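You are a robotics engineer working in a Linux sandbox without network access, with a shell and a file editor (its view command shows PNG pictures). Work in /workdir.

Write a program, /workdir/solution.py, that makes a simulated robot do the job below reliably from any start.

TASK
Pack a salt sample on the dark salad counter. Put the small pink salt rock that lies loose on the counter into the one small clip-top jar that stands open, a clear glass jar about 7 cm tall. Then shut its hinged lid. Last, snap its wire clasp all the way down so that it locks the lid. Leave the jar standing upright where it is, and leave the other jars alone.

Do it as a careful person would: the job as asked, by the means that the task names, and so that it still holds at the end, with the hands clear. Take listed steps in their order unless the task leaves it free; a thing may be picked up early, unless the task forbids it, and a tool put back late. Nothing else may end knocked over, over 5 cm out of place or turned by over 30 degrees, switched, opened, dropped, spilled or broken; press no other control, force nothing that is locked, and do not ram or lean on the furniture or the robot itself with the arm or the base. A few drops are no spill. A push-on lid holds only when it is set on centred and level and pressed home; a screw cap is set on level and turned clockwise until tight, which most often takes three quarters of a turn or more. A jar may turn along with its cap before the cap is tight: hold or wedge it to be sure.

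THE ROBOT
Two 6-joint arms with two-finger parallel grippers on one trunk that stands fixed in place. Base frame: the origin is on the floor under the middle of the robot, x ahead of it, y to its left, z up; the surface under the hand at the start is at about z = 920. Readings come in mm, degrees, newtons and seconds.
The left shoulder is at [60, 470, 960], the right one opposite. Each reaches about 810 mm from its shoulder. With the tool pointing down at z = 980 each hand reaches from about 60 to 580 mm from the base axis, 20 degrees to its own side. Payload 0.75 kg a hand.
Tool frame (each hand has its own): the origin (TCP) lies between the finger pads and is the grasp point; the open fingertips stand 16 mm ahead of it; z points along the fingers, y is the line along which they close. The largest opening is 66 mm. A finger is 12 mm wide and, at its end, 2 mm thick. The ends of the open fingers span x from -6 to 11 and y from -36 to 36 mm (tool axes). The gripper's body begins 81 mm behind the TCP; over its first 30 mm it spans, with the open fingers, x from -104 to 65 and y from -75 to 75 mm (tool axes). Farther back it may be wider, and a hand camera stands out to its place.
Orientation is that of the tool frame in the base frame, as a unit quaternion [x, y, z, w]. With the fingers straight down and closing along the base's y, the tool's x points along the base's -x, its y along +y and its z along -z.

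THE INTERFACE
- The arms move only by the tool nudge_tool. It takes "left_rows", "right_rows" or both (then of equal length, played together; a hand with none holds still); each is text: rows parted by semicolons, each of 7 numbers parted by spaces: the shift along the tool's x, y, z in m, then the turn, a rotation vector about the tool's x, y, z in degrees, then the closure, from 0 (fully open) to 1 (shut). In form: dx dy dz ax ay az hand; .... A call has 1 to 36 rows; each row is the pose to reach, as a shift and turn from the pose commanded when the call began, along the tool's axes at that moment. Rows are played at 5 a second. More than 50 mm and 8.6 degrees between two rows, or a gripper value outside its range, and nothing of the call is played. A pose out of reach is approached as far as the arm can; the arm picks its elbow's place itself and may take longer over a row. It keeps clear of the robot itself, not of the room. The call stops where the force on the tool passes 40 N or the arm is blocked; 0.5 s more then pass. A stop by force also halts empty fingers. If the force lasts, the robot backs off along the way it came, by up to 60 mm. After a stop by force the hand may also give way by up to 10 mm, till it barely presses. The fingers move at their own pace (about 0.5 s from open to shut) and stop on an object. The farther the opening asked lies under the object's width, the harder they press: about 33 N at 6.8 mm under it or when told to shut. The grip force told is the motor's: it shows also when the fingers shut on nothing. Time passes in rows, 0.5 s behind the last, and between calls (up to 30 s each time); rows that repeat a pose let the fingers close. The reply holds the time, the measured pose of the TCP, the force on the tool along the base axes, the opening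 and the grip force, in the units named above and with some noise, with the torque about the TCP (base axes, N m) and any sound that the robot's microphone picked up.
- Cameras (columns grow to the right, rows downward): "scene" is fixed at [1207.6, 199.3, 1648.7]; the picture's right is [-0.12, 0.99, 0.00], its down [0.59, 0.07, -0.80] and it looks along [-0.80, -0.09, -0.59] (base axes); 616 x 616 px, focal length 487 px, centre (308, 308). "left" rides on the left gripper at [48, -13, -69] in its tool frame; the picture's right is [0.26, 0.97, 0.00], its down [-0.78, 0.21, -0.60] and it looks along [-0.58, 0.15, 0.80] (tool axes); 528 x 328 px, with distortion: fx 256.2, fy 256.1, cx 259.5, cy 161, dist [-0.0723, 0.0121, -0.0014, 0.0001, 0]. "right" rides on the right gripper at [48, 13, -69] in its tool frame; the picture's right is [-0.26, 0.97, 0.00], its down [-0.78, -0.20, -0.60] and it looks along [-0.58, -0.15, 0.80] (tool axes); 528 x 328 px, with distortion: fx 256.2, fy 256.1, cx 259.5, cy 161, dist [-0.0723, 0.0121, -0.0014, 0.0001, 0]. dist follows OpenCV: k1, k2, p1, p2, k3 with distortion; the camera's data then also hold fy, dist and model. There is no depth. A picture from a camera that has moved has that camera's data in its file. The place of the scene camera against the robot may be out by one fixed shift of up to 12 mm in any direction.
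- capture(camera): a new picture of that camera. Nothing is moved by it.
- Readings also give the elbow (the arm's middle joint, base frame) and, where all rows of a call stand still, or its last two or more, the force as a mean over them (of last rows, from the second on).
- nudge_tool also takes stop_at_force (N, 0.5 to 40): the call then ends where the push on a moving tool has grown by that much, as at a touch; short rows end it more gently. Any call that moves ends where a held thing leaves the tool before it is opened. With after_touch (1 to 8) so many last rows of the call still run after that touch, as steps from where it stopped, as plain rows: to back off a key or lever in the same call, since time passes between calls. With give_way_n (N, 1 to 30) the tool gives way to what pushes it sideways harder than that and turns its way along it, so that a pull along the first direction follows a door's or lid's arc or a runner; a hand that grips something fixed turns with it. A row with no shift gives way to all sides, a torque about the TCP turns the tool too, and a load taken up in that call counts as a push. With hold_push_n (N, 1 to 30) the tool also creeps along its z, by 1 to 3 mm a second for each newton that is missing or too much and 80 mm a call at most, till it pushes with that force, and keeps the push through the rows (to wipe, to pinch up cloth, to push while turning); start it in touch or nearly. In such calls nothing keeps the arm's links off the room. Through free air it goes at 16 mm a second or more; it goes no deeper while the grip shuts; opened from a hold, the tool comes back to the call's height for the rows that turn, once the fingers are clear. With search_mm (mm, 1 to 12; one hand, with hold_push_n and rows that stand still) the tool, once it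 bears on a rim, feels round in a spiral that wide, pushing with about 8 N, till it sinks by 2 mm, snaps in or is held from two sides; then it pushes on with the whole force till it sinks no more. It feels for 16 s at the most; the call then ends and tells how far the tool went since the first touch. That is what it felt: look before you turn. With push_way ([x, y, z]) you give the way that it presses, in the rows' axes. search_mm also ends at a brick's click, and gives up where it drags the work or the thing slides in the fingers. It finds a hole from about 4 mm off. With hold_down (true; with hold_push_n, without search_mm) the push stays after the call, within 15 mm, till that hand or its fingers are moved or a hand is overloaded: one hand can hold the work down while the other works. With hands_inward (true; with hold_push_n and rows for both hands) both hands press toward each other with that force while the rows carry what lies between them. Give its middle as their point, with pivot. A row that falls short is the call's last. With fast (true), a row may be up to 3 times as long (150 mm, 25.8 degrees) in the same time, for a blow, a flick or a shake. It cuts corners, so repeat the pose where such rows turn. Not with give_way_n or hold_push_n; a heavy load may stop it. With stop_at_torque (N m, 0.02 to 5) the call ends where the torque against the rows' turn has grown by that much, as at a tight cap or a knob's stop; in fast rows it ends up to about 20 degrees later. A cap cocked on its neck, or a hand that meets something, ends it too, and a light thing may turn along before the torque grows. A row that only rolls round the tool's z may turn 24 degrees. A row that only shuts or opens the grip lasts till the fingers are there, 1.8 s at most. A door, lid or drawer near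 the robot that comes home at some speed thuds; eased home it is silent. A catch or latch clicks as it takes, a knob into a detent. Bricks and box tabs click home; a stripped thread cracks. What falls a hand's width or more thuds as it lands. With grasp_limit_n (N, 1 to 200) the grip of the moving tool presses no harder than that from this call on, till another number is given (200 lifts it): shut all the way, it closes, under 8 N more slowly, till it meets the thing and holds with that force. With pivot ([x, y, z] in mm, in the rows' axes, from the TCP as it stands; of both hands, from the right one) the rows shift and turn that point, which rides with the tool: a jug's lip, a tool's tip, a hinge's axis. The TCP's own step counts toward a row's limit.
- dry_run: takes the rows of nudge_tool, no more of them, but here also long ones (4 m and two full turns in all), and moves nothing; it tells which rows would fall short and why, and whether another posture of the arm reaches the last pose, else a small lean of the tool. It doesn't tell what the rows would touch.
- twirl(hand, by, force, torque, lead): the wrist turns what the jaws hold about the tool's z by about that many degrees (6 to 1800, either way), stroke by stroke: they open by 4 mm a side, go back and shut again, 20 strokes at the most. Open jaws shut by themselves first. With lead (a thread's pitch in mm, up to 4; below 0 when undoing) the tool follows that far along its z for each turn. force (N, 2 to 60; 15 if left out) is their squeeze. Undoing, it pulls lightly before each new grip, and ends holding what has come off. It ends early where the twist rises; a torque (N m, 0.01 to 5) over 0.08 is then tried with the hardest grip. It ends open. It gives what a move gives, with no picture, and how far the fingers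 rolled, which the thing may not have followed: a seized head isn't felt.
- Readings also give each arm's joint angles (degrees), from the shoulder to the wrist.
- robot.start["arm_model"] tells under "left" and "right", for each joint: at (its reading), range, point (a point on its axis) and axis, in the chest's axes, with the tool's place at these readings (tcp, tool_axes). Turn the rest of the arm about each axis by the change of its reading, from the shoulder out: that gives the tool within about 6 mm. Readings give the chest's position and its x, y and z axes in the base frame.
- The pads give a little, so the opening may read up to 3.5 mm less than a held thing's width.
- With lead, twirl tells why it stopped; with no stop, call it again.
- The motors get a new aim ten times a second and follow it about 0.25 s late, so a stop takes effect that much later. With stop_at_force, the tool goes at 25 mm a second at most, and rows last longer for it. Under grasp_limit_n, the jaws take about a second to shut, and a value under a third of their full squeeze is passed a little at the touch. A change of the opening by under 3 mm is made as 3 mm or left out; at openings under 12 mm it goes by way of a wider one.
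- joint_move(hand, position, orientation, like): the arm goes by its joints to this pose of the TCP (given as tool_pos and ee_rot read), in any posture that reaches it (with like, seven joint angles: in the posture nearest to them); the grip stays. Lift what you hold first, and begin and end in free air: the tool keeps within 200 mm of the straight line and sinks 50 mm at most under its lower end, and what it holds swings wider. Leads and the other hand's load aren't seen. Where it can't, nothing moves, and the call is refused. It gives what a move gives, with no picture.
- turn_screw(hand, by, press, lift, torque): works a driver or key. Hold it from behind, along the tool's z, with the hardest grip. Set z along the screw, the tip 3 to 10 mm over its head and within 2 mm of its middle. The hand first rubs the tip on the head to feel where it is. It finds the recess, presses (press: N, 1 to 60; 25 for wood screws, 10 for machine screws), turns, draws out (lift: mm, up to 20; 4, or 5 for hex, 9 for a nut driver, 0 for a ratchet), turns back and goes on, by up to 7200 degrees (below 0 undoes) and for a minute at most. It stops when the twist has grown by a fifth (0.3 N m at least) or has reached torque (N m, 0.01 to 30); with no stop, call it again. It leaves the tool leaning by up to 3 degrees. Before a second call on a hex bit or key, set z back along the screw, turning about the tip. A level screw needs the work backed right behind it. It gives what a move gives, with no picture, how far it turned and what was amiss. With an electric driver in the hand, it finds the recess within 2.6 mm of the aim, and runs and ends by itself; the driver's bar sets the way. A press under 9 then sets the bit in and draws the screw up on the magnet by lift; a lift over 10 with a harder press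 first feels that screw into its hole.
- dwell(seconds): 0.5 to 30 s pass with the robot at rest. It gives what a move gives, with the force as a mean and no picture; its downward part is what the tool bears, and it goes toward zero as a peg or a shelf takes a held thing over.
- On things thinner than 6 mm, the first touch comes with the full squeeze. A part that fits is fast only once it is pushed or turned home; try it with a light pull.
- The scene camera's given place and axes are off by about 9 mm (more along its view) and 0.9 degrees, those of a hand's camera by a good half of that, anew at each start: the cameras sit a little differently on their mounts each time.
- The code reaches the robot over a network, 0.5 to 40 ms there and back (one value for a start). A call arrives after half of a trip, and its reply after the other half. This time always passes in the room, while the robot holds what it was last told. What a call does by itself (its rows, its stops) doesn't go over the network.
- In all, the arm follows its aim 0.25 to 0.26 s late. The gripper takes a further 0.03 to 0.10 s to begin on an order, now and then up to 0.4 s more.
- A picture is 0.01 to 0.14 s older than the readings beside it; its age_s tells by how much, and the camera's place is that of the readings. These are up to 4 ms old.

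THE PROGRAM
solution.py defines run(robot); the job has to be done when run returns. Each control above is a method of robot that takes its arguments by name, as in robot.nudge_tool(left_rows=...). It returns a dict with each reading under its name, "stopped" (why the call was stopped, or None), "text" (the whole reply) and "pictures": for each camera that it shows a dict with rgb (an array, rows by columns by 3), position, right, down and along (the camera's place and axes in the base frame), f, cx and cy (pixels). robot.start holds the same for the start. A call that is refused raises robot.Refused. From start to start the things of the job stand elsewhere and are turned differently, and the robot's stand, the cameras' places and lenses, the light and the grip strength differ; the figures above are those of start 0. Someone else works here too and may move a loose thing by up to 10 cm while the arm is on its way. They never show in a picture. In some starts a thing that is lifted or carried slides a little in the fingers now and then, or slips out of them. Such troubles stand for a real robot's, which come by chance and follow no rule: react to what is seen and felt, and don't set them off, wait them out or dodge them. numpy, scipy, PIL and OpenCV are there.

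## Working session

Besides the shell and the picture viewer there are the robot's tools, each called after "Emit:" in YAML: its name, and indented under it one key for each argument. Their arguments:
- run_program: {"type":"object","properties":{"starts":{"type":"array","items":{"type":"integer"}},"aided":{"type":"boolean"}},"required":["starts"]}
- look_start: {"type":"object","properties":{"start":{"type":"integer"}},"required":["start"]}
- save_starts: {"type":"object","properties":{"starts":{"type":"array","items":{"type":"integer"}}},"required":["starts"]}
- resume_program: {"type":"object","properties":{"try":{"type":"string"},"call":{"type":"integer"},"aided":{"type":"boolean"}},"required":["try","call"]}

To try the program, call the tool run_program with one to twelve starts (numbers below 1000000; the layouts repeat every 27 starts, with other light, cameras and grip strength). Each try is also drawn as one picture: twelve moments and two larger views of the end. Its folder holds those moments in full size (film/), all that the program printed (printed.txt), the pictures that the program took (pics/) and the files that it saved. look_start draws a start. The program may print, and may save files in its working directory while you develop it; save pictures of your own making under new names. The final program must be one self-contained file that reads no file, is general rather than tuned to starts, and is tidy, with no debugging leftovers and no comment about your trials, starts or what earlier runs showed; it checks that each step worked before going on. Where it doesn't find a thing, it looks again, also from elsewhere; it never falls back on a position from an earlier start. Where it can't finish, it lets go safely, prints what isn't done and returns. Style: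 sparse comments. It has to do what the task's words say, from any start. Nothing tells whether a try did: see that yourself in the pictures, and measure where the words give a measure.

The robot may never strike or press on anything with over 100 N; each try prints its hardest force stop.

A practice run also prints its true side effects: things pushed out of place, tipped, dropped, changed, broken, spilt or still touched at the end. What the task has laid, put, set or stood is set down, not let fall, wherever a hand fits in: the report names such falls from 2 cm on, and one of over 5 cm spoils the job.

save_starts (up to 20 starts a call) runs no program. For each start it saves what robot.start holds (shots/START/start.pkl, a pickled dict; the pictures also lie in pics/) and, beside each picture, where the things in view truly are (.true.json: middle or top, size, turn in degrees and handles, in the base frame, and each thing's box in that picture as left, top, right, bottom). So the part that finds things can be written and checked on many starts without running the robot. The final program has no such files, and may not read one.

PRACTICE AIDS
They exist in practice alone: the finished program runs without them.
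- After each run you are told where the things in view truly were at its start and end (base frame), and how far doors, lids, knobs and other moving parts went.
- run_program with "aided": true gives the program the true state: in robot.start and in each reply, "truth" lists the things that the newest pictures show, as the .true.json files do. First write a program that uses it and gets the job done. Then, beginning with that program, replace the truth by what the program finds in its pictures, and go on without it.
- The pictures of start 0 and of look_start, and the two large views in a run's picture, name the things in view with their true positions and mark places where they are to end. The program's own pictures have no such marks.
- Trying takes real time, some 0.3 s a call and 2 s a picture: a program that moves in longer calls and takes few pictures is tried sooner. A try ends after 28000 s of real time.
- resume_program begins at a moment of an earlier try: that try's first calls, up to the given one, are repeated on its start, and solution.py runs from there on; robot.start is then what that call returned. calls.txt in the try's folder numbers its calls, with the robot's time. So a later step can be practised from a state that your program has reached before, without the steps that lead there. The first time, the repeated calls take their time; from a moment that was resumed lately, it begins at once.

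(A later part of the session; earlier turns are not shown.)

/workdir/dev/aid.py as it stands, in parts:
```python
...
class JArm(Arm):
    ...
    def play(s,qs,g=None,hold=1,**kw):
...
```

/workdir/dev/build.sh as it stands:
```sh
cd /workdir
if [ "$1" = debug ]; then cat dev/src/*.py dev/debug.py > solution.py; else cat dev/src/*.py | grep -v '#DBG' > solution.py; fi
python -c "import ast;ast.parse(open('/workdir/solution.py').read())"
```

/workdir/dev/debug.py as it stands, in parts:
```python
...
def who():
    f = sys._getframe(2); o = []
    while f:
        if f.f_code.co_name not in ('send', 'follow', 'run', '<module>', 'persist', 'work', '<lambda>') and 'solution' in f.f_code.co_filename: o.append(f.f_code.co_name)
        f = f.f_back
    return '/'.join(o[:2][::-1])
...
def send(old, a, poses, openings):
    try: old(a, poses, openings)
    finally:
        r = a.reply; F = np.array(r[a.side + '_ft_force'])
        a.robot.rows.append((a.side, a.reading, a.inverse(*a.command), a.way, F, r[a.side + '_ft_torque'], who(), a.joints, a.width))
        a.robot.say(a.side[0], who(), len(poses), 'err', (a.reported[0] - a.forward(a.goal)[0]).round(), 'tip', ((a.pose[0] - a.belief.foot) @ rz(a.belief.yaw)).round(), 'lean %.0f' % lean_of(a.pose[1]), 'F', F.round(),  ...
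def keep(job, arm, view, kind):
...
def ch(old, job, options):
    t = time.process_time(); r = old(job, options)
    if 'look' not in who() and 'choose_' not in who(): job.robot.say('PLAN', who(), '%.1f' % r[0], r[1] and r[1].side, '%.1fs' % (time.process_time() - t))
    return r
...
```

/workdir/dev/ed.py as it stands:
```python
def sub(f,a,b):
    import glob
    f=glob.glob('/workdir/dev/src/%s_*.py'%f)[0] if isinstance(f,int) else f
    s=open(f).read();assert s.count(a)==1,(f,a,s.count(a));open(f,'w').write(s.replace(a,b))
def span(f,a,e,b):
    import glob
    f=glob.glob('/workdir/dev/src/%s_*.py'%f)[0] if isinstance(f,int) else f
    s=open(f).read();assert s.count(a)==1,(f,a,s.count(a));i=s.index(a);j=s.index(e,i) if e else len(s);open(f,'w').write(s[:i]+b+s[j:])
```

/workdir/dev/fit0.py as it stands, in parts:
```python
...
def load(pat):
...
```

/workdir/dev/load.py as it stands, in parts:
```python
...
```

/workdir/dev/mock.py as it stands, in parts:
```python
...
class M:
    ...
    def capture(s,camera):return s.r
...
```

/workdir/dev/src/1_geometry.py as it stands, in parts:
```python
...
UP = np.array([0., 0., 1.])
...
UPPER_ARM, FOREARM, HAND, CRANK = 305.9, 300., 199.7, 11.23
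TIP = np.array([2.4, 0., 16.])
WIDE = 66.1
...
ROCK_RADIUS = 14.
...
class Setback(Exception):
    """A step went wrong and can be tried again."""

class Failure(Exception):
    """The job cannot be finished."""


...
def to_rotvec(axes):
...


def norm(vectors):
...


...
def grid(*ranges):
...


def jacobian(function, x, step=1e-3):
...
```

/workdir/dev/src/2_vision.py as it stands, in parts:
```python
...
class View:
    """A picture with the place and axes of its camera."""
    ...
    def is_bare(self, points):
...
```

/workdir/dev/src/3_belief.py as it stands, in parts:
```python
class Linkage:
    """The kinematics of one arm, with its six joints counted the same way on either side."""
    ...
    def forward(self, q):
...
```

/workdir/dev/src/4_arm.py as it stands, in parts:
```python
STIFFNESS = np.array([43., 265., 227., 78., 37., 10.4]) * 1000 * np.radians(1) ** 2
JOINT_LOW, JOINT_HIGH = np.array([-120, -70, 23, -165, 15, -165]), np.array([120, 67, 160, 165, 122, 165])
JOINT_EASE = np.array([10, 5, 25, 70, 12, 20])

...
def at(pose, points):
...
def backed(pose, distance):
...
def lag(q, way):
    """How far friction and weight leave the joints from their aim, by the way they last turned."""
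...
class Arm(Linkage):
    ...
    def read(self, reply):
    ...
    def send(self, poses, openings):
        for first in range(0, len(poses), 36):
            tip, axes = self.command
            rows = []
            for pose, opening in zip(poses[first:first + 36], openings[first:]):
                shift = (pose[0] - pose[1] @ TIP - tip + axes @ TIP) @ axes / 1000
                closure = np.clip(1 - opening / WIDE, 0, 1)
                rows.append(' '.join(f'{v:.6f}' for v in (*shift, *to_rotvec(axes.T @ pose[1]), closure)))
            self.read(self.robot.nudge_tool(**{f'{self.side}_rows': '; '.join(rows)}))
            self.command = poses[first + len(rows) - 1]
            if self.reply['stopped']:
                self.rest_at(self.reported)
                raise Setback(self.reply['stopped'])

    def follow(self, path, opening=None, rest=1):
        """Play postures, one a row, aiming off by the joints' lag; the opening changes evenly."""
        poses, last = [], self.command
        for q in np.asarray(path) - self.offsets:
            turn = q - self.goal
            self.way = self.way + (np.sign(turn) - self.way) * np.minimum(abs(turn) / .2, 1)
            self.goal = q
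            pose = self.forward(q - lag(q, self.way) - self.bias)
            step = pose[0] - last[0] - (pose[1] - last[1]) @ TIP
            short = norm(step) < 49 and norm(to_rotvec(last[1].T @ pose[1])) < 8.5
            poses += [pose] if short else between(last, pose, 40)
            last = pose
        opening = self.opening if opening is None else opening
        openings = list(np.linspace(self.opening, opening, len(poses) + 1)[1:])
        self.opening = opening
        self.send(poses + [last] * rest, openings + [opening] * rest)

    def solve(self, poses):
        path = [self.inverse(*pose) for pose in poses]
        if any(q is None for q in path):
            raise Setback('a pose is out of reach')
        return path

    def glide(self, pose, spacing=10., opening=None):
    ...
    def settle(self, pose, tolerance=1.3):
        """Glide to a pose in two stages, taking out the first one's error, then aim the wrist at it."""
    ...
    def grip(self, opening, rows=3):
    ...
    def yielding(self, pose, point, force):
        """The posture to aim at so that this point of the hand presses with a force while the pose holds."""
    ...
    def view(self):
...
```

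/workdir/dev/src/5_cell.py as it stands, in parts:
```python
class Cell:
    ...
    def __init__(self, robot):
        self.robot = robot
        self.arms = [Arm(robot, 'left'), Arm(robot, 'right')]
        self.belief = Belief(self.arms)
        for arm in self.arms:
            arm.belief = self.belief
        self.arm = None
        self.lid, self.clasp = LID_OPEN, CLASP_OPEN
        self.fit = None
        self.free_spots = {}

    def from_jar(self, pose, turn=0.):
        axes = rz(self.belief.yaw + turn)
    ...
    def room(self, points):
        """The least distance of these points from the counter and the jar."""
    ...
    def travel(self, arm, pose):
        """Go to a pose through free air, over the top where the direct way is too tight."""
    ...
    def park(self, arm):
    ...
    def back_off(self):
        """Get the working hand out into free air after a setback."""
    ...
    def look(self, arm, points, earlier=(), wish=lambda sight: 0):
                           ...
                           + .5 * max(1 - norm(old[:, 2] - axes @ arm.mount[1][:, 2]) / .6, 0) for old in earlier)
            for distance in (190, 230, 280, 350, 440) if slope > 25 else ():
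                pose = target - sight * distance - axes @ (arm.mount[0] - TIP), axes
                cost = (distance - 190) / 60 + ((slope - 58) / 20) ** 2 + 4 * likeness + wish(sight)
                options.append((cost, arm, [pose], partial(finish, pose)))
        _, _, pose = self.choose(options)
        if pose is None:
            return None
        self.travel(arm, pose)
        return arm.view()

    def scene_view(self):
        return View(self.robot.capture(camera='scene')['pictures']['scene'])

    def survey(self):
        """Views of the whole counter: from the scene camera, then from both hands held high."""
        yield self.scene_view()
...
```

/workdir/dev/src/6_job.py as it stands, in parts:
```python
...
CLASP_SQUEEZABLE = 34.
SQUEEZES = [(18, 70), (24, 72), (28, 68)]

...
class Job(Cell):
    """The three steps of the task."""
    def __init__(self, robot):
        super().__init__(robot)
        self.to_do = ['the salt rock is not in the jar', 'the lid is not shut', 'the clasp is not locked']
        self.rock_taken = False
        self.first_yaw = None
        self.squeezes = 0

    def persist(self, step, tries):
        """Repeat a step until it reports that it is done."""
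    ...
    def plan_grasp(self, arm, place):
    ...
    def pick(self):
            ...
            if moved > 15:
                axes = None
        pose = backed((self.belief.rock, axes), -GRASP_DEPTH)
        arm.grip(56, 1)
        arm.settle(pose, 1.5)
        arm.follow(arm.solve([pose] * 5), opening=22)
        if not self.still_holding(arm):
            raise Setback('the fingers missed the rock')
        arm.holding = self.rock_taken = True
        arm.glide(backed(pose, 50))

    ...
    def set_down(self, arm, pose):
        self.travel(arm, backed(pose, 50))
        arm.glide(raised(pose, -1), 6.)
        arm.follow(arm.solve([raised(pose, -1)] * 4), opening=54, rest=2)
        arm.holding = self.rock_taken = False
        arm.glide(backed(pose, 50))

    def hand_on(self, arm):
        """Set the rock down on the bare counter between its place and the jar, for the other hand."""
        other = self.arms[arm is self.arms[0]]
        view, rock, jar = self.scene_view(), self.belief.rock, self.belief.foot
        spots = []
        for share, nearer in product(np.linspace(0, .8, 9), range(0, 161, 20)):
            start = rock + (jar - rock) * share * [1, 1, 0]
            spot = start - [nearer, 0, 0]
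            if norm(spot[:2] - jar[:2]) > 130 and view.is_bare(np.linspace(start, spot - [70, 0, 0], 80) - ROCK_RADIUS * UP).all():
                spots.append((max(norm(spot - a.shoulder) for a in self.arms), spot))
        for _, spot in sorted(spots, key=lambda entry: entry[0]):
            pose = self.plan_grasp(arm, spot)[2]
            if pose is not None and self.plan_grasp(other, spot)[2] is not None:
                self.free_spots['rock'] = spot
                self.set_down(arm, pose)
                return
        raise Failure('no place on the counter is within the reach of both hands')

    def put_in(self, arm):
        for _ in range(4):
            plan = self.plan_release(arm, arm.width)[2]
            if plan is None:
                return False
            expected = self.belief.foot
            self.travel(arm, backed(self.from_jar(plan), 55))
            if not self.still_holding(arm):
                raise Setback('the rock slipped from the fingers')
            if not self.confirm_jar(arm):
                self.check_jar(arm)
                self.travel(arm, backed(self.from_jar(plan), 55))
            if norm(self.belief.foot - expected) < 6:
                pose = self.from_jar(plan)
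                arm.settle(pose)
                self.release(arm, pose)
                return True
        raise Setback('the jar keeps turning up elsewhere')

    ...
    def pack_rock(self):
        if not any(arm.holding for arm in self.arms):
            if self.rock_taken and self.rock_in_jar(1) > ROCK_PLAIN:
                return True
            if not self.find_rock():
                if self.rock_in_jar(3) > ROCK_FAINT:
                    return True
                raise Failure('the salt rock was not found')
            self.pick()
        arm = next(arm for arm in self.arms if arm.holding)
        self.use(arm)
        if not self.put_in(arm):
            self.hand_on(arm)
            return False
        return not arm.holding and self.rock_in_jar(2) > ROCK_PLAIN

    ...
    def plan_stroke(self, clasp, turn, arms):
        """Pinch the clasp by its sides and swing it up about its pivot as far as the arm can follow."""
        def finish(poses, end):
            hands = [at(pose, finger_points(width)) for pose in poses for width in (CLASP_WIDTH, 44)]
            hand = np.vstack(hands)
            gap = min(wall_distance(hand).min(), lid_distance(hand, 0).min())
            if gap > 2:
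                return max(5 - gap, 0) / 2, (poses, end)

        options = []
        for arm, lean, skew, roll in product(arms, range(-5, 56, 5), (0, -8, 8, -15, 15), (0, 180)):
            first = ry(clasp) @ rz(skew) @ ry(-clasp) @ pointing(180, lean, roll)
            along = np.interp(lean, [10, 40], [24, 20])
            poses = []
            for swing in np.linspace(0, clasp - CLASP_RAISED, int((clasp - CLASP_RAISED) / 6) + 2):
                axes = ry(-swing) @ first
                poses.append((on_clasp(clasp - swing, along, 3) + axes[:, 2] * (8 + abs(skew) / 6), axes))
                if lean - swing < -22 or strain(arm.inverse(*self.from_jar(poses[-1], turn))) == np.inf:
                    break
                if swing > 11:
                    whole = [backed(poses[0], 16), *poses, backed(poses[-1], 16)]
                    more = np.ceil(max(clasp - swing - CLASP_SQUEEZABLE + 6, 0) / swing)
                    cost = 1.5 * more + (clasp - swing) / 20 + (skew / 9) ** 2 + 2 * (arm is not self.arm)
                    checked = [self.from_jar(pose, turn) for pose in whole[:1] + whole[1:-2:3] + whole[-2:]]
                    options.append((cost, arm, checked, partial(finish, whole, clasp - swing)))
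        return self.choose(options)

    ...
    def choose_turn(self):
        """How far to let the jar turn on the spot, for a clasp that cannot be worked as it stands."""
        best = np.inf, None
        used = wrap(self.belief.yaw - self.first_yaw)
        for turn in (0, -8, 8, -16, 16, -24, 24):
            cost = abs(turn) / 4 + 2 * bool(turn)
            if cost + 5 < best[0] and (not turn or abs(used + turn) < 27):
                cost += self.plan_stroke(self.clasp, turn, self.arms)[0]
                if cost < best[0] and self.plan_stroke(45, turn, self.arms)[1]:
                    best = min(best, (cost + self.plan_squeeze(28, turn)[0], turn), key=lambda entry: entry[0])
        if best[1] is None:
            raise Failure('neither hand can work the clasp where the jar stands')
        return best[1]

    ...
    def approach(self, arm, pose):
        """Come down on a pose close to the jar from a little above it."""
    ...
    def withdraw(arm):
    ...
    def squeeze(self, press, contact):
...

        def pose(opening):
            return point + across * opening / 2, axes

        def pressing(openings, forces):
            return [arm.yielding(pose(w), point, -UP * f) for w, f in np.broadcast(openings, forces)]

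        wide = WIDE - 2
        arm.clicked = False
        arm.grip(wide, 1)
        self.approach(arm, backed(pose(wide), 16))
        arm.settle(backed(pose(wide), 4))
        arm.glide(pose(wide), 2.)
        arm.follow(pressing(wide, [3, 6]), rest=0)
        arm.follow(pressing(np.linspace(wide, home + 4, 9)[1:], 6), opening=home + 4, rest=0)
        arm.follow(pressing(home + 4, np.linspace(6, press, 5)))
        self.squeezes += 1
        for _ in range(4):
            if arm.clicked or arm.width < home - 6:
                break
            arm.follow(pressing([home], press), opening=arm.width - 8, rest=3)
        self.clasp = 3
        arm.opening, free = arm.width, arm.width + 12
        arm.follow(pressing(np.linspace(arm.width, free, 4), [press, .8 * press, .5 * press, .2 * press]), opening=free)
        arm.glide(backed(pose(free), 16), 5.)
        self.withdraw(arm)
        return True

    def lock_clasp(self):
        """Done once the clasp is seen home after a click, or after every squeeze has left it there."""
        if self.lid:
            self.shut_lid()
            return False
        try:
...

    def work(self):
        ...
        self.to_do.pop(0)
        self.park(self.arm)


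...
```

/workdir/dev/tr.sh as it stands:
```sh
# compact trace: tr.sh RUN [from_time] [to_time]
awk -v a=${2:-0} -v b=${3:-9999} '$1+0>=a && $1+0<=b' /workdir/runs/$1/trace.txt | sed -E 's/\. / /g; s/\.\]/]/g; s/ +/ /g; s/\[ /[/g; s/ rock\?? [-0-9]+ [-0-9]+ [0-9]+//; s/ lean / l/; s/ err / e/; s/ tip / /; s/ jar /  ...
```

```bash
cd /workdir
for s in 23 39 12; do echo == $s; grep -n -B2 -A1 "passed its" runs/027_start$s/trace.txt | sed -E 's/^[0-9]+[-:]//; s/\. / /g; s/\.\]/]/g; s/ +/ /g; s/\[ /[/g; s/ rock\?? [-0-9]+ [-0-9]+ [0-9]+//; s/ lean / l/; s/ err / e/; s/ tip / /; s/ jar / /; s/-0([] ])/0\1/g' | cut -c1-150; done; sh dev/tr.sh 027_start2 55 | grep -v "PLAN hand_on" | tail -12;  grep -c "PLAN hand_on" runs/027_start2/trace.txt
```

```text
== 23
255.2 l lock_clasp/squeeze 2 e[2 -2 17] [37 2 77] l28 F [5 -8 14] w 65.9 g 0.0 | 430 -54 959 y69 t1 lid 0 cl 30.1 
257.3 l lock_clasp/squeeze 8 e[1 -1 18] [28 3 80] l28 F [-12 15 0] w 47.2 g 2.0 | 429 -54 960 y69 t1 lid 0 cl 6.9 
259.1 l lock_clasp/squeeze 6 e[0 0 0] [29 5 81] l27 F [-5 7 -2] w 46.8 g 1.2 | 428 -53 960 y69 t3 lid 0 cl 6.7 stopped in row 6 (left hand): the force
260.5 l back_off/grip 3 e[1 1 0] [30 5 81] l27 F [-5 8 -4] w 56.9 g 0.1 | 430 -54 959 y69 t0 lid 0 cl 6.9 
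--
280.5 l lock_clasp/squeeze 2 e[3 -4 17] [34 0 77] l29 F [16 -20 20] w 65.9 g 0.7 | 430 -54 959 y69 t0 lid 0 cl 6.9 
282.7 l lock_clasp/squeeze 8 e[1 -2 18] [26 2 80] l28 F [-12 17 0] w 48.2 g 2.8 | 429 -53 960 y69 t2 lid 0 cl 5.7 
284.6 l lock_clasp/squeeze 6 e[0 0 0] [28 5 81] l28 F [-2 3 -1] w 47.9 g 2.7 | 428 -52 961 y70 t4 lid 0 cl 5.6 stopped in row 6 (left hand): the force
285.9 l back_off/grip 3 e[0 1 -1] [29 5 80] l27 F [-11 15 -7] w 58.0 g 0.1 | 431 -53 959 y71 t0 lid 0 cl 6.9 
== 39
170.3 r raise_clasp/approach 6 e[0 -2 1] [60 -16 45] l33 F [-34 -7 -8] w 66.0 g 0.0 | 574 -167 951 y-43 t0 lid 0 cl 100.0 
171.4 r raise_clasp/glide 3 e[0 0 -1] [53 -9 29] l33 F [38 8 4] w 66.0 g 0.1 | 574 -167 951 y-43 t0 lid 0 cl 100.0 
172.3 r settle/glide 2 e[0 0 0] [52 -10 35] l33 F [-33 -8 -7] w 66.0 g 0.1 | 574 -167 951 y-43 t0 lid 0 cl 100.0 stopped in row 2 (right hand): the fo
173.4 r back_off/grip 3 e[0 0 0] [52 -10 35] l33 F [-2 -1 2] w 66.0 g 0.1 | 574 -167 951 y-43 t0 lid 0 cl 100.0 
--
186.0 r approach/travel 12 e[0 -1 3] [59 -17 88] l34 F [-25 -4 -6] w 66.0 g 0.0 | 574 -167 951 y-43 t0 lid 0 cl 100.0 
187.8 r raise_clasp/approach 6 e[1 -1 1] [60 -15 45] l33 F [-34 -8 -7] w 66.0 g 0.0 | 574 -167 951 y-43 t0 lid 0 cl 100.0 
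189.3 r raise_clasp/glide 4 e[0 0 0] [52 -10 26] l33 F [-29 -7 -7] w 66.0 g 0.1 | 574 -167 951 y-43 t0 lid 0 cl 100.0 stopped in row 4 (right hand): t
190.4 r back_off/grip 3 e[0 0 0] [52 -10 26] l33 F [-28 -6 -7] w 66.0 g 0.1 | 574 -167 951 y-43 t0 lid 0 cl 100.0 
--
233.5 r settle/glide 2 e[0 0 -4] [59 2 43] l12 F [13 5 6] w 44.0 g 0.1 | 576 -165 951 y-59 t0 lid 0 cl 59.2 
235.7 r lock_clasp/raise_clasp 7 e[0 0 -6] [59 2 40] l12 F [16 6 7] w 19.0 g 17.5 | 577 -166 951 y-63 t1 lid 0 cl 52.3 
237.1 r lock_clasp/raise_clasp 4 e[0 0 0] [57 2 49] l18 F [-7 -3 -3] w 19.0 g 17.1 | 575 -165 953 y-63 t4 lid 0 cl 42.5 stopped in row 4 (right hand):
238.4 r back_off/grip 3 e[-1 -1 1] [57 1 51] l18 F [-24 -13 -9] w 29.1 g 0.0 | 577 -167 951 y-63 t0 lid 0 cl 42.6 
== 12
291.7 r lock_clasp/squeeze 2 e[1 0 11] [34 -1 76] l21 F [-22 -8 2] w 66.0 g 0.0 | 529 -225 965 y-38 t0 lid 0 cl 26.1 
293.9 r lock_clasp/squeeze 8 e[1 1 11] [26 0 79] l21 F [28 7 14] w 48.1 g 2.6 | 529 -225 965 y-38 t0 lid 0 cl 6.1 
295.6 r lock_clasp/squeeze 6 e[0 0 0] [26 0 78] l22 F [-5 -2 -1] w 48.1 g 2.6 | 529 -225 965 y-38 t0 lid 0 cl 6.0 stopped in row 6 (right hand): the f
296.9 r back_off/grip 3 e[1 0 0] [28 0 78] l22 F [17 4 8] w 58.0 g 0.0 | 529 -225 965 y-38 t0 lid 0 cl 7.2 
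 65.9 PLAN pick/plan_grasp 3.5 left 0.0s
 70.4 l pick/travel 19 e[0 -1 -1] [-125 -78 47] l42 F [23 -23 3] w 66.0 g 0.0 | 480 -112 960 y-154 t0 lid 125 cl 100.0 
 70.4 SEE rock True ['1.36'] [0.6 -2.1] [579.9 -9.4 940.3] h 15.0 | 480 -112 960 y-154 t0 lid 125 cl 100.0
 71.4 l pick/grip 1 e[1 -1 0] [-126 -78 48] l42 F [18 -17 0] w 55.9 g 0.1 | 480 -112 960 y-154 t0 lid 125 cl 100.0 
 73.0 l settle/glide 5 e[-1 1 -1] [-131 -64 29] l42 F [-22 19 -4] w 55.9 g 0.0 | 480 -112 960 y-154 t0 lid 125 cl 100.0 
 74.5 l settle/glide 5 e[2 0 0] [-139 -47 13] l42 F [-25 24 -5] w 55.9 g 0.0 | 480 -112 960 y-154 t0 lid 125 cl 100.0 
 75.4 l pick/settle 2 e[0 -1 0] [-137 -47 12] l42 F [-18 17 -3] w 55.9 g 0.0 | 480 -112 960 y-154 t0 lid 125 cl 100.0 
 77.6 l pack_rock/pick 6 e[1 -1 1] [-138 -46 13] l42 F [-7 6 2] w 25.8 g 19.1 | 480 -112 960 y-154 t0 lid 125 cl 100.0 
 78.5 l still_holding/grip 2 e[1 -2 2] [-138 -46 14] l42 F [-12 11 0] w 25.5 g 32.1 | 480 -112 960 y-154 t0 lid 125 cl 100.0 
 80.2 l pick/glide 6 e[0 0 -3] [-125 -79 47] l42 F [24 -22 3] w 25.5 g 32.7 | 480 -112 960 y-154 t0 lid 125 cl 100.0 
 80.2 PLAN put_in/plan_release inf None 0.1s
 81.5 l still_holding/grip 2 e[0 0 -3] [-125 -79 47] l42 F [25 -22 3] w 25.5 g 32.6 | 480 -112 960 y-154 t0 lid 125 cl 100.0 
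6
```

```bash
cd /workdir && cat > /tmp/k.py <<'E'
exec(open('/workdir/dev/load.py').read())
D=[];B=[]
for d in glob.glob('runs/02[67]*'):
    for side,q,aim,way,F,T,who,_,w in pickle.load(open(d+'/log.pkl','rb'))[1]:
        if aim is None: continue
        L=Linkage(side);R0=L.forward(q)[1]
        J=jacobian(lambda v:np.r_[(L.forward(v)[0]-L.forward(v)[1]@TIP)/1000,np.radians(to_rotvec(L.forward(v)[1]@R0.T))],q)[1]*57.3
        B.append((q[2]-CRANK,norm(F),'squeeze' in who))
        if q[2]>60: D.append((-J.T@np.r_[F,T],aim-q+lag(q,0*way),np.sin(np.radians(q[1]+CRANK))*np.ones(6)))
D=np.array(D);print(len(D));np.set_printoptions(precision=2)
for j in range(6):
    A=np.c_[D[:,1,j],np.ones(len(D)),D[:,2,j]];c=np.linalg.lstsq(A,D[:,0,j],rcond=None)[0];print(j,'K %.0f'%(c[0]*57.3),c[1:],'res %.2f of %.2f'%((A@c-D[:,0,j]).std(),D[:,0,j].std()))
B=np.array(B)
for lo in (10,15,20,25,30,35,40,50,60,80):
    m=(B[:,0]>lo)&(B[:,0]<lo+(5 if lo<40 else 10))&(B[:,2]==0)
    if m.any():print(lo,m.sum(),np.percentile(B[m,1],[50,90,100]).round())
E
python /tmp/k.py; sh dev/tr.sh 027_start23 150 250 | grep "SEE\|PLAN\|lock_clasp/raise" | cut -c1-150
```

```text
212
0 K 1 [0.02 0.17] res 0.77 of 0.77
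1 K 25 [-0.03  0.12] res 1.97 of 2.06
2 K 11 [ 1.58 -1.49] res 3.82 of 3.86
3 K 12 [ 0.07 -0.22] res 0.39 of 0.40
4 K 10 [ 1.18 -1.32] res 2.52 of 2.57
5 K 0 [ 0.   -0.01] res 0.05 of 0.05
10 7 [13. 31. 33.]
15 24 [30. 37. 39.]
20 28 [20. 35. 39.]
25 56 [18. 33. 38.]
30 99 [21. 35. 40.]
35 106 [14. 30. 34.]
40 145 [15. 29. 33.]
50 53 [17. 27. 29.]
60 55 [13. 21. 24.]
80 15 [10. 15. 17.]
159.0 l lock_clasp/raise_clasp 12 e[-1 0 1] [44 20 36] l55 F [4 -1 0] w 19.4 g 27.8 | 429 -59 959 y67 t0 lid 0 cl 100.0 
160.7 l lock_clasp/raise_clasp 6 e[1 1 2] [50 21 42] l28 F [-8 8 0] w 19.4 g 27.5 | 431 -58 959 y68 t0 lid 0 cl 72.5 
168.8 SEE True 0.57 [1.9 2.7 0.3 0.5 0 1.6] 0.8 [431.8 -60.2 924.1] yaw 68.0 lid 0 cl 71.5 | jar 431 -58 959 y68 t0 lid 0 cl 72.5
168.8 PLAN raise_clasp/plan_stroke 10.2 left 0.0s
182.8 l lock_clasp/raise_clasp 7 e[2 -1 -1] [49 -3 43] l55 F [5 -3 2] w 19.4 g 28.4 | 434 -59 960 y69 t1 lid 0 cl 72.6 
184.1 l lock_clasp/raise_clasp 4 e[0 0 1] [50 -1 47] l38 F [-25 21 -9] w 19.4 g 27.6 | 431 -57 960 y68 t1 lid 0 cl 56.9 
192.6 SEE True 0.58 [0.2 0.4 -0.5 0.4 -0.2 0 ] 0.6 [431.8 -59.6 924.1] yaw 68.1 lid 0 cl 56.8 | jar 432 -57 959 y68 t0 lid 0 cl 56.9
192.6 PLAN raise_clasp/plan_stroke 8.9 left 0.0s
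208.6 l lock_clasp/raise_clasp 7 e[-1 0 -3] [49 1 47] l55 F [-7 6 2] w 19.1 g 27.8 | 431 -57 959 y69 t0 lid 0 cl 57.2 
209.7 l lock_clasp/raise_clasp 3 e[-1 1 -2] [48 1 49] l43 F [-25 20 -5] w 19.1 g 28.3 | 431 -56 959 y69 t0 lid 0 cl 45.5 
218.2 SEE True 0.58 [-0.8 0.8 0 0.6 -0.3 0.7] 0.9 [431 -58.9 924.3] yaw 68.7 lid 0 cl 46.2 | jar 431 -56 959 y69 t0 lid 0 cl 45.5
218.2 PLAN raise_clasp/plan_stroke 7.4 left 0.0s
232.3 l lock_clasp/raise_clasp 7 e[1 0 -1] [47 -1 53] l55 F [-7 6 1] w 19.1 g 27.8 | 431 -56 959 y69 t0 lid 0 cl 45.5 
233.6 l lock_clasp/raise_clasp 4 e[0 1 1] [46 0 56] l40 F [-24 21 -7] w 19.1 g 27.7 | 430 -54 959 y69 t0 lid 0 cl 30.2 
242.1 SEE True 0.58 [-0.6 1.5 -0.6 0.2 -0.1 0.4] 0.6 [430.1 -57.2 924.3] yaw 69.1 lid 0 cl 30.4 | jar 430 -54 959 y69 t0 lid 0 cl 30.1
242.1 PLAN squeeze/plan_squeeze 1.1 left 0.0s
```

```bash
cd /workdir && cat > /tmp/k.py <<'E'
exec(open('/workdir/dev/load.py').read())
np.set_printoptions(precision=2)
R=[]
for d in glob.glob('runs/02[67]*'):
    for side,q,aim,way,F,T,who,_,w in pickle.load(open(d+'/log.pkl','rb'))[1]:
        if aim is None or abs(aim-q).max()<1e-3: continue
        L=Linkage(side);R0=L.forward(q)[1]
        J=jacobian(lambda v:np.r_[(L.forward(v)[0]-L.forward(v)[1]@TIP)/1000,np.radians(to_rotvec(L.forward(v)[1]@R0.T))],q)[1]*57.3
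        R.append((J,q,aim,F,np.array(T),who,d[-2:]))
for name,fn in (('pinv',lambda J:np.linalg.pinv(J[:3].T)),('damped',lambda J:np.linalg.solve(J[:3]@J[:3].T+.03**2*np.eye(3),J[:3])),('w.1',lambda J:np.linalg.solve(J@J.T+np.diag([.001,.001,.001,30,30,30]),J)[:3])):
    A=[];b=[]
    for J,q,aim,F,T,who,d in R:
        M=-fn(J);A.append(np.c_[M*np.radians(aim-q+lag(q,0*q)),M[:,1:3],M[:,1]*np.sin(np.radians(q[1]+CRANK))]);b.append(F)
    A=np.vstack(A);b=np.hstack(b);c=np.linalg.lstsq(A,b,rcond=None)[0];print(name,c,'res %.1f of %.1f'%((A@c-b).std(),b.std()))
for J,q,aim,F,T,who,d in R:
    if d=='17' and ('squeeze' in who or 'release' in who):print(who[-14:],(aim-q).round(1),F.round(),T,(-J[:3].T@F).round(1)[:5])
E
python /tmp/k.py
```

```text
pinv [143.44 222.84 259.2  234.64 315.93   0.    -0.05  -0.38  -1.52] res 9.0 of 11.5
damped [144.36 224.77 262.51 235.91 319.83   0.    -0.05  -0.39  -1.54] res 9.0 of 11.5
w.1 [140.73 225.41 252.62 251.09 318.12 479.95  -0.07  -0.36  -1.49] res 9.0 of 11.5
release/glide [ 0.1 -0.4  0.3 -0.  -0.3  0.2] [ 2. -2.  6.] [0.22 0.22 0.01] [0.3 2.5 2.2 0.1 0.5]
release/grip [ 0.  -0.3  0.1  0.1 -0.   0.2] [-0. -0.  1.] [-0.17 -0.31  0.02] [ 0.2  0.4  0.2  0.1 -0.1]
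release/grip [ 0.1 -0.3  0.2  0.1 -0.2  0.1] [-8.  6. -5.] [-0.11 -0.33  0.  ] [ 0.1 -2.  -3.7  0.1 -1.9]
release/glide [ 0.  -0.8 -0.6  0.   0.1  0.3] [-12.   8.  -8.] [-0.09 -0.35  0.02] [ 0.3 -2.5 -4.8  0.1 -2.7]
squeeze/grip [ 0.4 -1.9 -0.  -0.5 -0.   0.3] [14. -7.  4.] [ 0.27  0.25 -0.15] [-1.1  0.3  4.8  0.6  3.1]
ueeze/approach [-0.1 -0.3 -0.3  0.2  0.1  0.1] [-7.  9. -3.] [-0.19 -0.28 -0.13] [-0.9 -0.5 -3.   0.1 -2.2]
squeeze/settle [ 0.1 -2.7  0.6 -0.1 -0.4 -0.1] [ 13. -14.   4.] [0.3  0.1  0.06] [ 0.8  0.6  5.  -0.3  3.7]
squeeze/settle [-0.1 -2.3 -0.1  0.1  0.2  0.1] [ 14. -16.   4.] [0.34 0.12 0.12] [ 1.2  0.6  5.7 -0.3  4.2]
squeeze/settle [-0.1 -0.2 -0.8  0.2  0.4  0. ] [-11.  14.  -6.] [-0.33 -0.11 -0.07] [-1.4 -1.8 -5.4  0.2 -3.4]
squeeze/glide [ 0.2 -0.3  0.1  0.  -0.2 -0. ] [ 2. -5.  8.] [0.28 0.22 0.1 ] [ 1.   3.4  3.4 -0.2  0.9]
_clasp/squeeze [ 0.2  0.3  0.4 -0.7 -0.1 -0. ] [ 7. -9. 20.] [ 0.6  -0.06  0.11] [ 1.   8.5  8.4 -1.   2.1]
_clasp/squeeze [ 0.3 -0.5 -0.2 -0.6 -0.   0.1] [-9. 10. -3.] [-0.12 -0.34 -0.16] [-1.1 -0.5 -3.7  0.1 -2.7]
_clasp/squeeze [ 0.3  1.5  1.3 -1.4 -0.2 -0.1] [  9. -12.  30.] [ 0.65 -0.14  0.  ] [ 1.6 12.4 11.9 -1.4  2.8]
_clasp/squeeze [ 0.3  1.3  1.  -1.6 -0.1  0.2] [-5.  4. 16.] [ 0.25 -0.76 -0.13] [ 0.   7.6  3.6 -0.8 -1.3]
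squeeze/grip [ 0.4  1.3  1.  -1.2 -0.2 -0. ] [-1. -2. 21.] [ 0.33 -0.71 -0.05] [ 1.   9.3  6.2 -0.7 -0.1]
_clasp/squeeze [ 0.2 -2.2 -0.7  0.3  0.1 -0.1] [-0. -0. -8.] [-0.07  0.05 -0.03] [ 0.2 -3.4 -2.2  0.5  0. ]
squeeze/glide [-0.1 -2.3 -0.7  0.   0.4  0.2] [ 0.  2. -8.] [-0.26 -0.13 -0.14] [-0.6 -3.4 -2.6  0.2 -0.2]
ueeze/withdraw [ 0.  -2.4 -0.6  0.1  0.1 -0. ] [ 4. -2. -6.] [-0.27 -0.1  -0.11] [-0.3 -2.8 -0.9  0.1  0.9]
```

```bash
cd /workdir && cat > dev/sq.sh <<'E'
for r in "$@"; do echo == $r; sh /workdir/dev/tr.sh $r | grep "lock_clasp/squeeze\|squeeze/push\|squeeze/bear" | sed -E 's/ . [a-z_]+\/[a-z_]+//; s/\| [0-9]+ -?[0-9]+ [0-9]+ y-?[0-9]+//; s/ lid 0//; s/stopped in.*/STOP/'; done
E
sh dev/sq.sh 026_start17 026_start9 027_start13 027_start23 027_start39 027_start12 | grep -v " 2 e\["
```

```text
== 026_start17
137.6 8 e[1 0 9] [25 -1 78] l16 F [-9 10 -3] w 47.6 g 1.2  t0 cl 6.9 
139.3 6 e[5 0 23] [25 0 77] l16 F [9 -12 30] w 48.3 g 3.3  t0 cl 6.9 
140.7 4 e[5 0 23] [23 0 78] l17 F [-5 4 16] w 43.0 g 9.5  t0 cl -0.0 heard: click 
142.9 4 e[-1 0 2] [24 -1 78] l16 F [0 0 -8] w 46.0 g 0.1  t0 cl 0.0 
== 026_start9
190.4 8 e[3 1 12] [25 2 76] l18 F [-14 -20 -4] w 48.4 g 2.7  t0 cl 6.3 
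192.1 6 e[8 5 34] [26 3 76] l17 F [11 15 27] w 49.1 g 4.6  t1 cl 7.1 
193.4 4 e[6 3 35] [25 5 77] l17 F [-9 -11 12] w 44.7 g 11.7  t2 cl -0.0 heard: click 
196.6 4 e[0 -1 3] [23 1 78] l22 F [7 11 -2] w 47.7 g 0.0  t0 cl 0.0 
== 027_start13
220.3 8 e[2 -1 16] [32 0 77] l22 F [-15 13 1] w 39.4 g 2.8  t2 cl 7.3 
222.0 6 e[7 -6 42] [36 1 77] l21 F [0 0 23] w 41.0 g 7.4  t3 cl 7.3 
223.4 4 e[5 -4 43] [36 1 78] l20 F [-19 13 12] w 36.2 g 12.1  t5 cl 4.9 
224.9 4 e[6 -5 43] [35 0 78] l21 F [8 -6 28] w 31.0 g 9.5  t3 cl -0.0 heard: click 
226.4 5 e[-1 0 10] [36 0 76] l22 F [19 -15 11] w 43.2 g 0.0  t0 cl 0.0 
== 027_start23
257.3 8 e[1 -1 18] [28 3 80] l28 F [-12 15 0] w 47.2 g 2.0  t1 cl 6.9 
259.1 6 e[0 0 0] [29 5 81] l27 F [-5 7 -2] w 46.8 g 1.2  t3 cl 6.7 STOP
282.7 8 e[1 -2 18] [26 2 80] l28 F [-12 17 0] w 48.2 g 2.8  t2 cl 5.7 
284.6 6 e[0 0 0] [28 5 81] l28 F [-2 3 -1] w 47.9 g 2.7  t4 cl 5.6 STOP
307.5 8 e[1 -2 18] [27 3 80] l28 F [-12 15 2] w 49.0 g 4.8  t2 cl 4.7 
309.2 6 e[3 -7 48] [29 8 81] l27 F [-8 12 17] w 49.3 g 7.0  t5 cl 6.0 
311.1 4 e[3 -6 48] [28 8 82] l27 F [-14 20 13] w 45.7 g 11.2  t5 cl -0.0 heard: click 
312.6 5 e[-1 -1 11] [31 3 78] l28 F [16 -23 10] w 58.3 g 0.9  t1 cl 0.0 
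== 027_start39
288.6 8 e[3 1 15] [27 -1 79] l29 F [10 3 5] w 46.8 g 3.2  t0 cl 6.4 
290.3 6 e[9 5 40] [26 -3 79] l29 F [13 4 26] w 47.3 g 4.1  t1 cl 6.8 
292.1 4 e[9 4 39] [25 -3 79] l29 F [12 4 22] w 43.5 g 10.4  t1 cl -0.0 heard: click 
293.7 5 e[1 0 14] [31 -1 82] l29 F [-14 -5 -7] w 55.8 g 0.1  t0 cl 0.0 
== 027_start12
293.9 8 e[1 1 11] [26 0 79] l21 F [28 7 14] w 48.1 g 2.6  t0 cl 6.1 
295.6 6 e[0 0 0] [26 0 78] l22 F [-5 -2 -1] w 48.1 g 2.6  t0 cl 6.0 STOP
317.3 8 e[0 0 11] [21 -1 79] l20 F [11 3 8] w 58.2 g 3.4  t0 cl 5.9 
319.0 6 e[2 4 29] [21 -1 78] l20 F [12 4 28] w 58.2 g 3.5  t0 cl 6.0 
320.9 4 e[0 1 30] [19 -5 80] l19 F [23 7 23] w 54.1 g 12.9  t2 cl -0.0 heard: click 
322.4 5 e[-2 -3 13] [25 -4 84] l19 F [-22 -5 -9] w 66.0 g 0.1  t0 cl 0.0 
```

```bash
cd /workdir && cat > /tmp/k.py <<'E'
exec(open('/workdir/dev/load.py').read())
from scipy.optimize import least_squares
np.set_printoptions(precision=2)
R=[]
for d in sorted(glob.glob('runs/02[67]*')):
    rows=pickle.load(open(d+'/log.pkl','rb'))[1]
    for a,b in zip(rows,rows[1:]):
        side,q,aim,way,F,T,who,_,w=b
        if 'lock_clasp/squeeze' in who and 'lock_clasp/squeeze' in a[6] and aim is not None and (aim-a[2])[1]>.8:
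            L=Linkage(side);R0=L.forward(q)[1];loc=np.array([0,np.sign(R0[2,1])*w/2,0])
            J=jacobian(lambda v:at(L.forward(v),loc),q)[1]
            print(d[-2:],'daim',aim-a[2],'dq',q-a[1],'dtip',J@(q-a[1]))
E
python /tmp/k.py
```

```text
17 daim [ 0.    2.03  1.53 -0.78 -0.23 -0.12] dq [-0.    0.02  0.05  0.01 -0.08  0.12] dtip [ 0.15 -0.14 -0.4 ]
21 daim [-0.55  1.89 -4.53  0.1   1.74 -0.62] dq [-0.39  1.89 -3.86 -0.08  2.56 -0.24] dtip [ 0.69 -5.98  2.27]
21 daim [-0.    1.57  2.05 -0.21  1.8   0.77] dq [-0.09 -0.37  0.47  0.29  0.26  0.01] dtip [-1.83  1.87  0.28]
t9 daim [-0.82  1.02 -3.02  0.22  0.96 -1.44] dq [-0.63  0.63 -1.49  0.02  0.64 -0.96] dtip [ 6.61 -1.64  2.61]
t9 daim [0.   1.48 1.95 0.53 1.16 0.57] dq [-0.02  0.18 -0.37  0.1   0.72 -0.54] dtip [-0.73 -0.8  -0.43]
12 daim [-0.45  1.59 -0.17  0.71 -0.06 -0.13] dq [-0.09 -0.22  0.48  0.23 -0.36  0.16] dtip [0.01 0.05 0.01]
12 daim [ 0.    3.44  0.92 -0.82  0.41 -0.84] dq [ 0.04 -0.19  0.4  -0.1  -0.34 -0.07] dtip [-0.17  0.   -0.58]
13 daim [-0.22  3.52 -7.95  0.16  3.43 -0.58] dq [-0.17  3.16 -6.54  0.31  3.4  -0.54] dtip [ 7.19 -6.51  5.12]
13 daim [0.   1.61 2.05 0.16 1.82 0.14] dq [ 0.04 -0.09 -0.03 -0.1   0.97  0.12] dtip [-2.64  1.93 -0.44]
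23 daim [-1.09  1.48 -3.96  0.51  1.57 -1.4 ] dq [-0.98  1.54 -3.37  0.83  2.06 -0.83] dtip [-3.9 -7.5  2.8]
23 daim [-1.03  1.38 -3.74  0.47  1.46 -1.3 ] dq [-0.72  1.01 -2.45  0.21  1.64 -0.85] dtip [-4.22 -5.98  3.17]
23 daim [-1.02  1.43 -3.82  0.46  1.5  -1.25] dq [-0.76  0.83 -2.12  0.52  1.39 -0.44] dtip [-3.98 -5.43  3.14]
23 daim [0.   1.66 2.1  0.15 2.12 1.06] dq [-0.15 -0.07 -0.51  0.1   2.08 -0.16] dtip [-4.23  3.75  0.59]
39 daim [ 0.    3.16  1.33 -0.75  1.37 -1.04] dq [ 0.03 -0.23  0.34 -0.1   0.16 -0.03] dtip [-1.78 -0.54 -0.26]
```

```bash
cd /workdir && cat > /tmp/e.py <<'E'
from ed import *
sub(1,'''class Failure(''','''class ForceStop(Setback):
    """A move ended at the force limit."""


class Failure(''')
sub(4,"[43., 265., 227., 78., 37., 10.4]","[100., 265., 227., 100., 75., 25.]")
sub(4,"JOINT_EASE =","STRETCHED = 60.\nJOINT_EASE =")
sub(4,"                raise Setback(self.reply['stopped'])","                raise (ForceStop if 'force' in self.reply['stopped'] else Setback)(self.reply['stopped'])")
sub(4,"    def follow(self, path, opening=None, rest=1):","    def play(self, path, opening=None, rest=1):")
sub(4,"    def solve(self, poses):",'''    def follow(self, path, opening=None, rest=1):
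        """Play a path. Near full stretch friction alone can trip the force limit; then go on more slowly."""
        for tries_left in (2, 1, 0):
            try:
                return self.play(path, opening, rest)
            except ForceStop:
                if not tries_left or self.reading[2] > STRETCHED:
                    raise
                nearest = np.argmin([norm(self.forward(q)[0] - self.pose[0]) + norm(q - self.joints) for q in path])
                ahead = np.repeat(np.vstack([self.joints, path[nearest:]]), 2, 0)
                path = (ahead[1:-1] + ahead[2:]) / 2

    def solve(self, poses):''')
sub(6,"SQUEEZES = [(18, 70), (24, 72), (28, 68)]","SQUEEZES = [(11, 70), (16, 72), (20, 68)]")
span(6,"        def pose(opening):","    def lock_clasp",'''        def pose(opening):
            return point + across * max(opening / 2, home - 2 - opening / 2), axes

        def pressing(openings, forces):
            return [arm.yielding(pose(w), point, -UP * f) for w, f in np.broadcast(openings, forces)]

        wide, borne = WIDE - 2, 5
        arm.clicked = False
        arm.grip(wide, 1)
        self.approach(arm, backed(pose(wide), 16))
        arm.settle(backed(pose(wide), 4))
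        arm.follow(arm.solve([backed(pose(wide), 2)]) + pressing(wide, [0, 2, borne]), rest=0)
        self.squeezes += 1
        arm.play(pressing(np.linspace(wide, home + 4, 9)[1:], borne), opening=home + 4, rest=0)
        self.clasp = 3
        for _ in range(6):
            if arm.clicked or arm.width < max(home - 16, 22):
                break
            try:
                arm.play(pressing(arm.width, np.linspace(borne, press, 4)[1:]), rest=0)
                arm.play(pressing(arm.width - np.array([2, 4]), press), opening=arm.width - 8, rest=2)
                borne, press = press, min(press + 3, 22)
            except ForceStop:
                borne, press = 0, press - 2
        arm.opening, free = arm.width, min(max(arm.width, home) + 12, WIDE)
        arm.play(pressing(np.linspace(arm.width, free, 4), borne * np.array([1, .8, .5, .2])), opening=free)
        arm.glide(backed(pose(free), 16), 5.)
        self.withdraw(arm)
        return True

''')
sub(6,"range(-5, 56, 5), (0, -8","range(-10, 66, 5), (0, -8")
sub(6,"for turn in (0, -8, 8, -16, 16, -24, 24):\n            cost = abs(turn) / 4 + 2 * bool(turn)","for turn in (0, -7, 7, -14, 14, -20, 20, -25, 25):\n            cost = abs(turn) / 4 + (2 + 20 * (abs(used + turn) > 22)) * bool(turn)")
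span(6,"    def hand_on","    def put_in",'''    def is_free(self, spot):
        """Whether some view has shown bare counter at this spot and on the way there from the rock."""
        start, spot = self.belief.rock - ROCK_RADIUS * UP, spot - ROCK_RADIUS * UP
        way = np.linspace(spot, start, 40)
        patch = spot + grid(np.arange(-30, 31, 6), np.arange(-30, 31, 6), [0])
        way, patch = (points[norm(points - start) > 45] for points in (way, patch))
        return any((~view.is_bare(patch)).sum() < 4 and (~view.is_bare(way)).sum() < 4 for view in self.views)

    def hand_on(self, arm):
        """Set the rock down on the bare counter where the other hand can take it."""
        other, rock = self.arms[arm is self.arms[0]], self.belief.rock
        spots = rock + grid(np.arange(-240, 61, 20), np.arange(-240, 241, 20), [0])
        costs = np.maximum(norm(spots - arm.shoulder) - 20, norm(spots - other.shoulder)) + norm(spots - rock) / 3
        found = []
        for spot in spots[np.argsort(costs)[:250]]:
            if self.room(spot[None] + 60 * UP) > 50 and self.is_free(spot):
                cost = self.plan_grasp(other, spot)[0]
                if cost < np.inf:
                    own, _, pose = self.plan_grasp(arm, spot)
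                    found += [(cost + own + norm(spot - rock) / 100, spot, pose)] * (pose is not None)
            if len(found) == 12:
                break
        if not found:
            raise Failure('no place on the counter is within the reach of both hands')
        _, self.free_spots['rock'], pose = min(found, key=lambda entry: entry[0])
        self.set_down(arm, pose)

''')
sub(5,"        self.free_spots = {}\n","        self.free_spots = {}\n        self.views = []\n")
sub(5,"""        self.travel(arm, pose)
        return arm.view()

    def scene_view(self):
        return View(self.robot.capture(camera='scene')['pictures']['scene'])
""","""        self.travel(arm, pose)
        self.views.append(arm.view())
        return self.views[-1]

    def scene_view(self):
        self.views.append(View(self.robot.capture(camera='scene')['pictures']['scene']))
        return self.views[-1]
""")
span(6,"        self.park(self.arm)\n",None,'''        self.persist(lambda: self.park(self.arm) or True, 3)

    def give_up(self):
        """Put a held rock back where it lay and get the hand clear."""
        arm = self.arm
        self.back_off()
        try:
            if arm and arm.holding:
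                self.set_down(arm, self.taken_from)
            if arm:
                self.park(arm)
        except (Setback, self.robot.Refused) as setback:
            print(f'while letting go: {setback}')


def run(robot):
    job = Job(robot)
    try:
        job.work()
    except Failure as failure:
        job.give_up()
        print(f'Not finished, {failure}: ' + ', '.join(job.to_do) + '.')
''')
sub(6,"        self.rock_taken = False\n        self.first","        self.taken_from = None\n        self.first")
sub(6,"        arm.holding = self.rock_taken = True\n","        arm.holding, self.taken_from = True, pose\n")
sub(6,"        arm.holding = self.rock_taken = False\n","        arm.holding, self.taken_from = False, None\n")
sub(6,"if self.rock_taken and","if self.taken_from and")
sub(6,"'the clasp is not locked']","'the clasp is not locked',\n                      'the hands are not clear']")
sub('/workdir/dev/debug.py',"('send', 'follow',","('send', 'follow', 'play',")
sub('/workdir/dev/debug.py',"and 'choose_' not in who():","and 'choose_' not in who() and 'hand_on' not in who():")
sub('/workdir/dev/debug.py',"r['stopped'] or '')","'STOP ' + r['stopped'][8:60] if r['stopped'] else '')")
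E
PYTHONPATH=dev python /tmp/e.py && sh dev/build.sh debug; export OMP_NUM_THREADS=1; python dev/t_plan.py 23 38 > /tmp/a.txt & python dev/t_plan.py 39 12; wait; cat /tmp/a.txt
```

```text
39 l grasp 5.3 l52 rel RELAY | lid r 3.7 l28 | r T-20 9.1 l29 s15>60 | r 7.4 l13 s15>43 | r 8.6 l15 s15>32 | sq r 1.0 x4 t16 l29 (1 1 1s)
12 l grasp 4.9 l48 rel RELAY | lid r 2.8 l20 | r 8.4 l13 s8>72 | r 5.6 l9 s8>49 | r 4.5 l12 s8>38 | r 2.9 l7 s8>26 | sq r 0.7 x2 t16 l22 (0 1 1s)
23 l grasp 1.4 l16 rel 5.8 l28 z63 | lid r 2.8 l20 | l T20 14.6 l65 s8>72 | l 11.8 l65 s0>55 | l 9.5 l65 s8>38 | l 6.3 l60 s8>26 | sq l 1.2 x2 t16 l29 (2 1 1s)
38 l grasp 1.6 l16 rel 10.2 l28 z65 | lid r 3.0 l20 | r T-20 11.5 l18 s15>72 | r 8.8 l15 s15>55 | r 7.6 l14 s15>38 | r 7.8 l11 s15>26 | sq r 1.2 x2 t16 l29 (3 1 1s)
```

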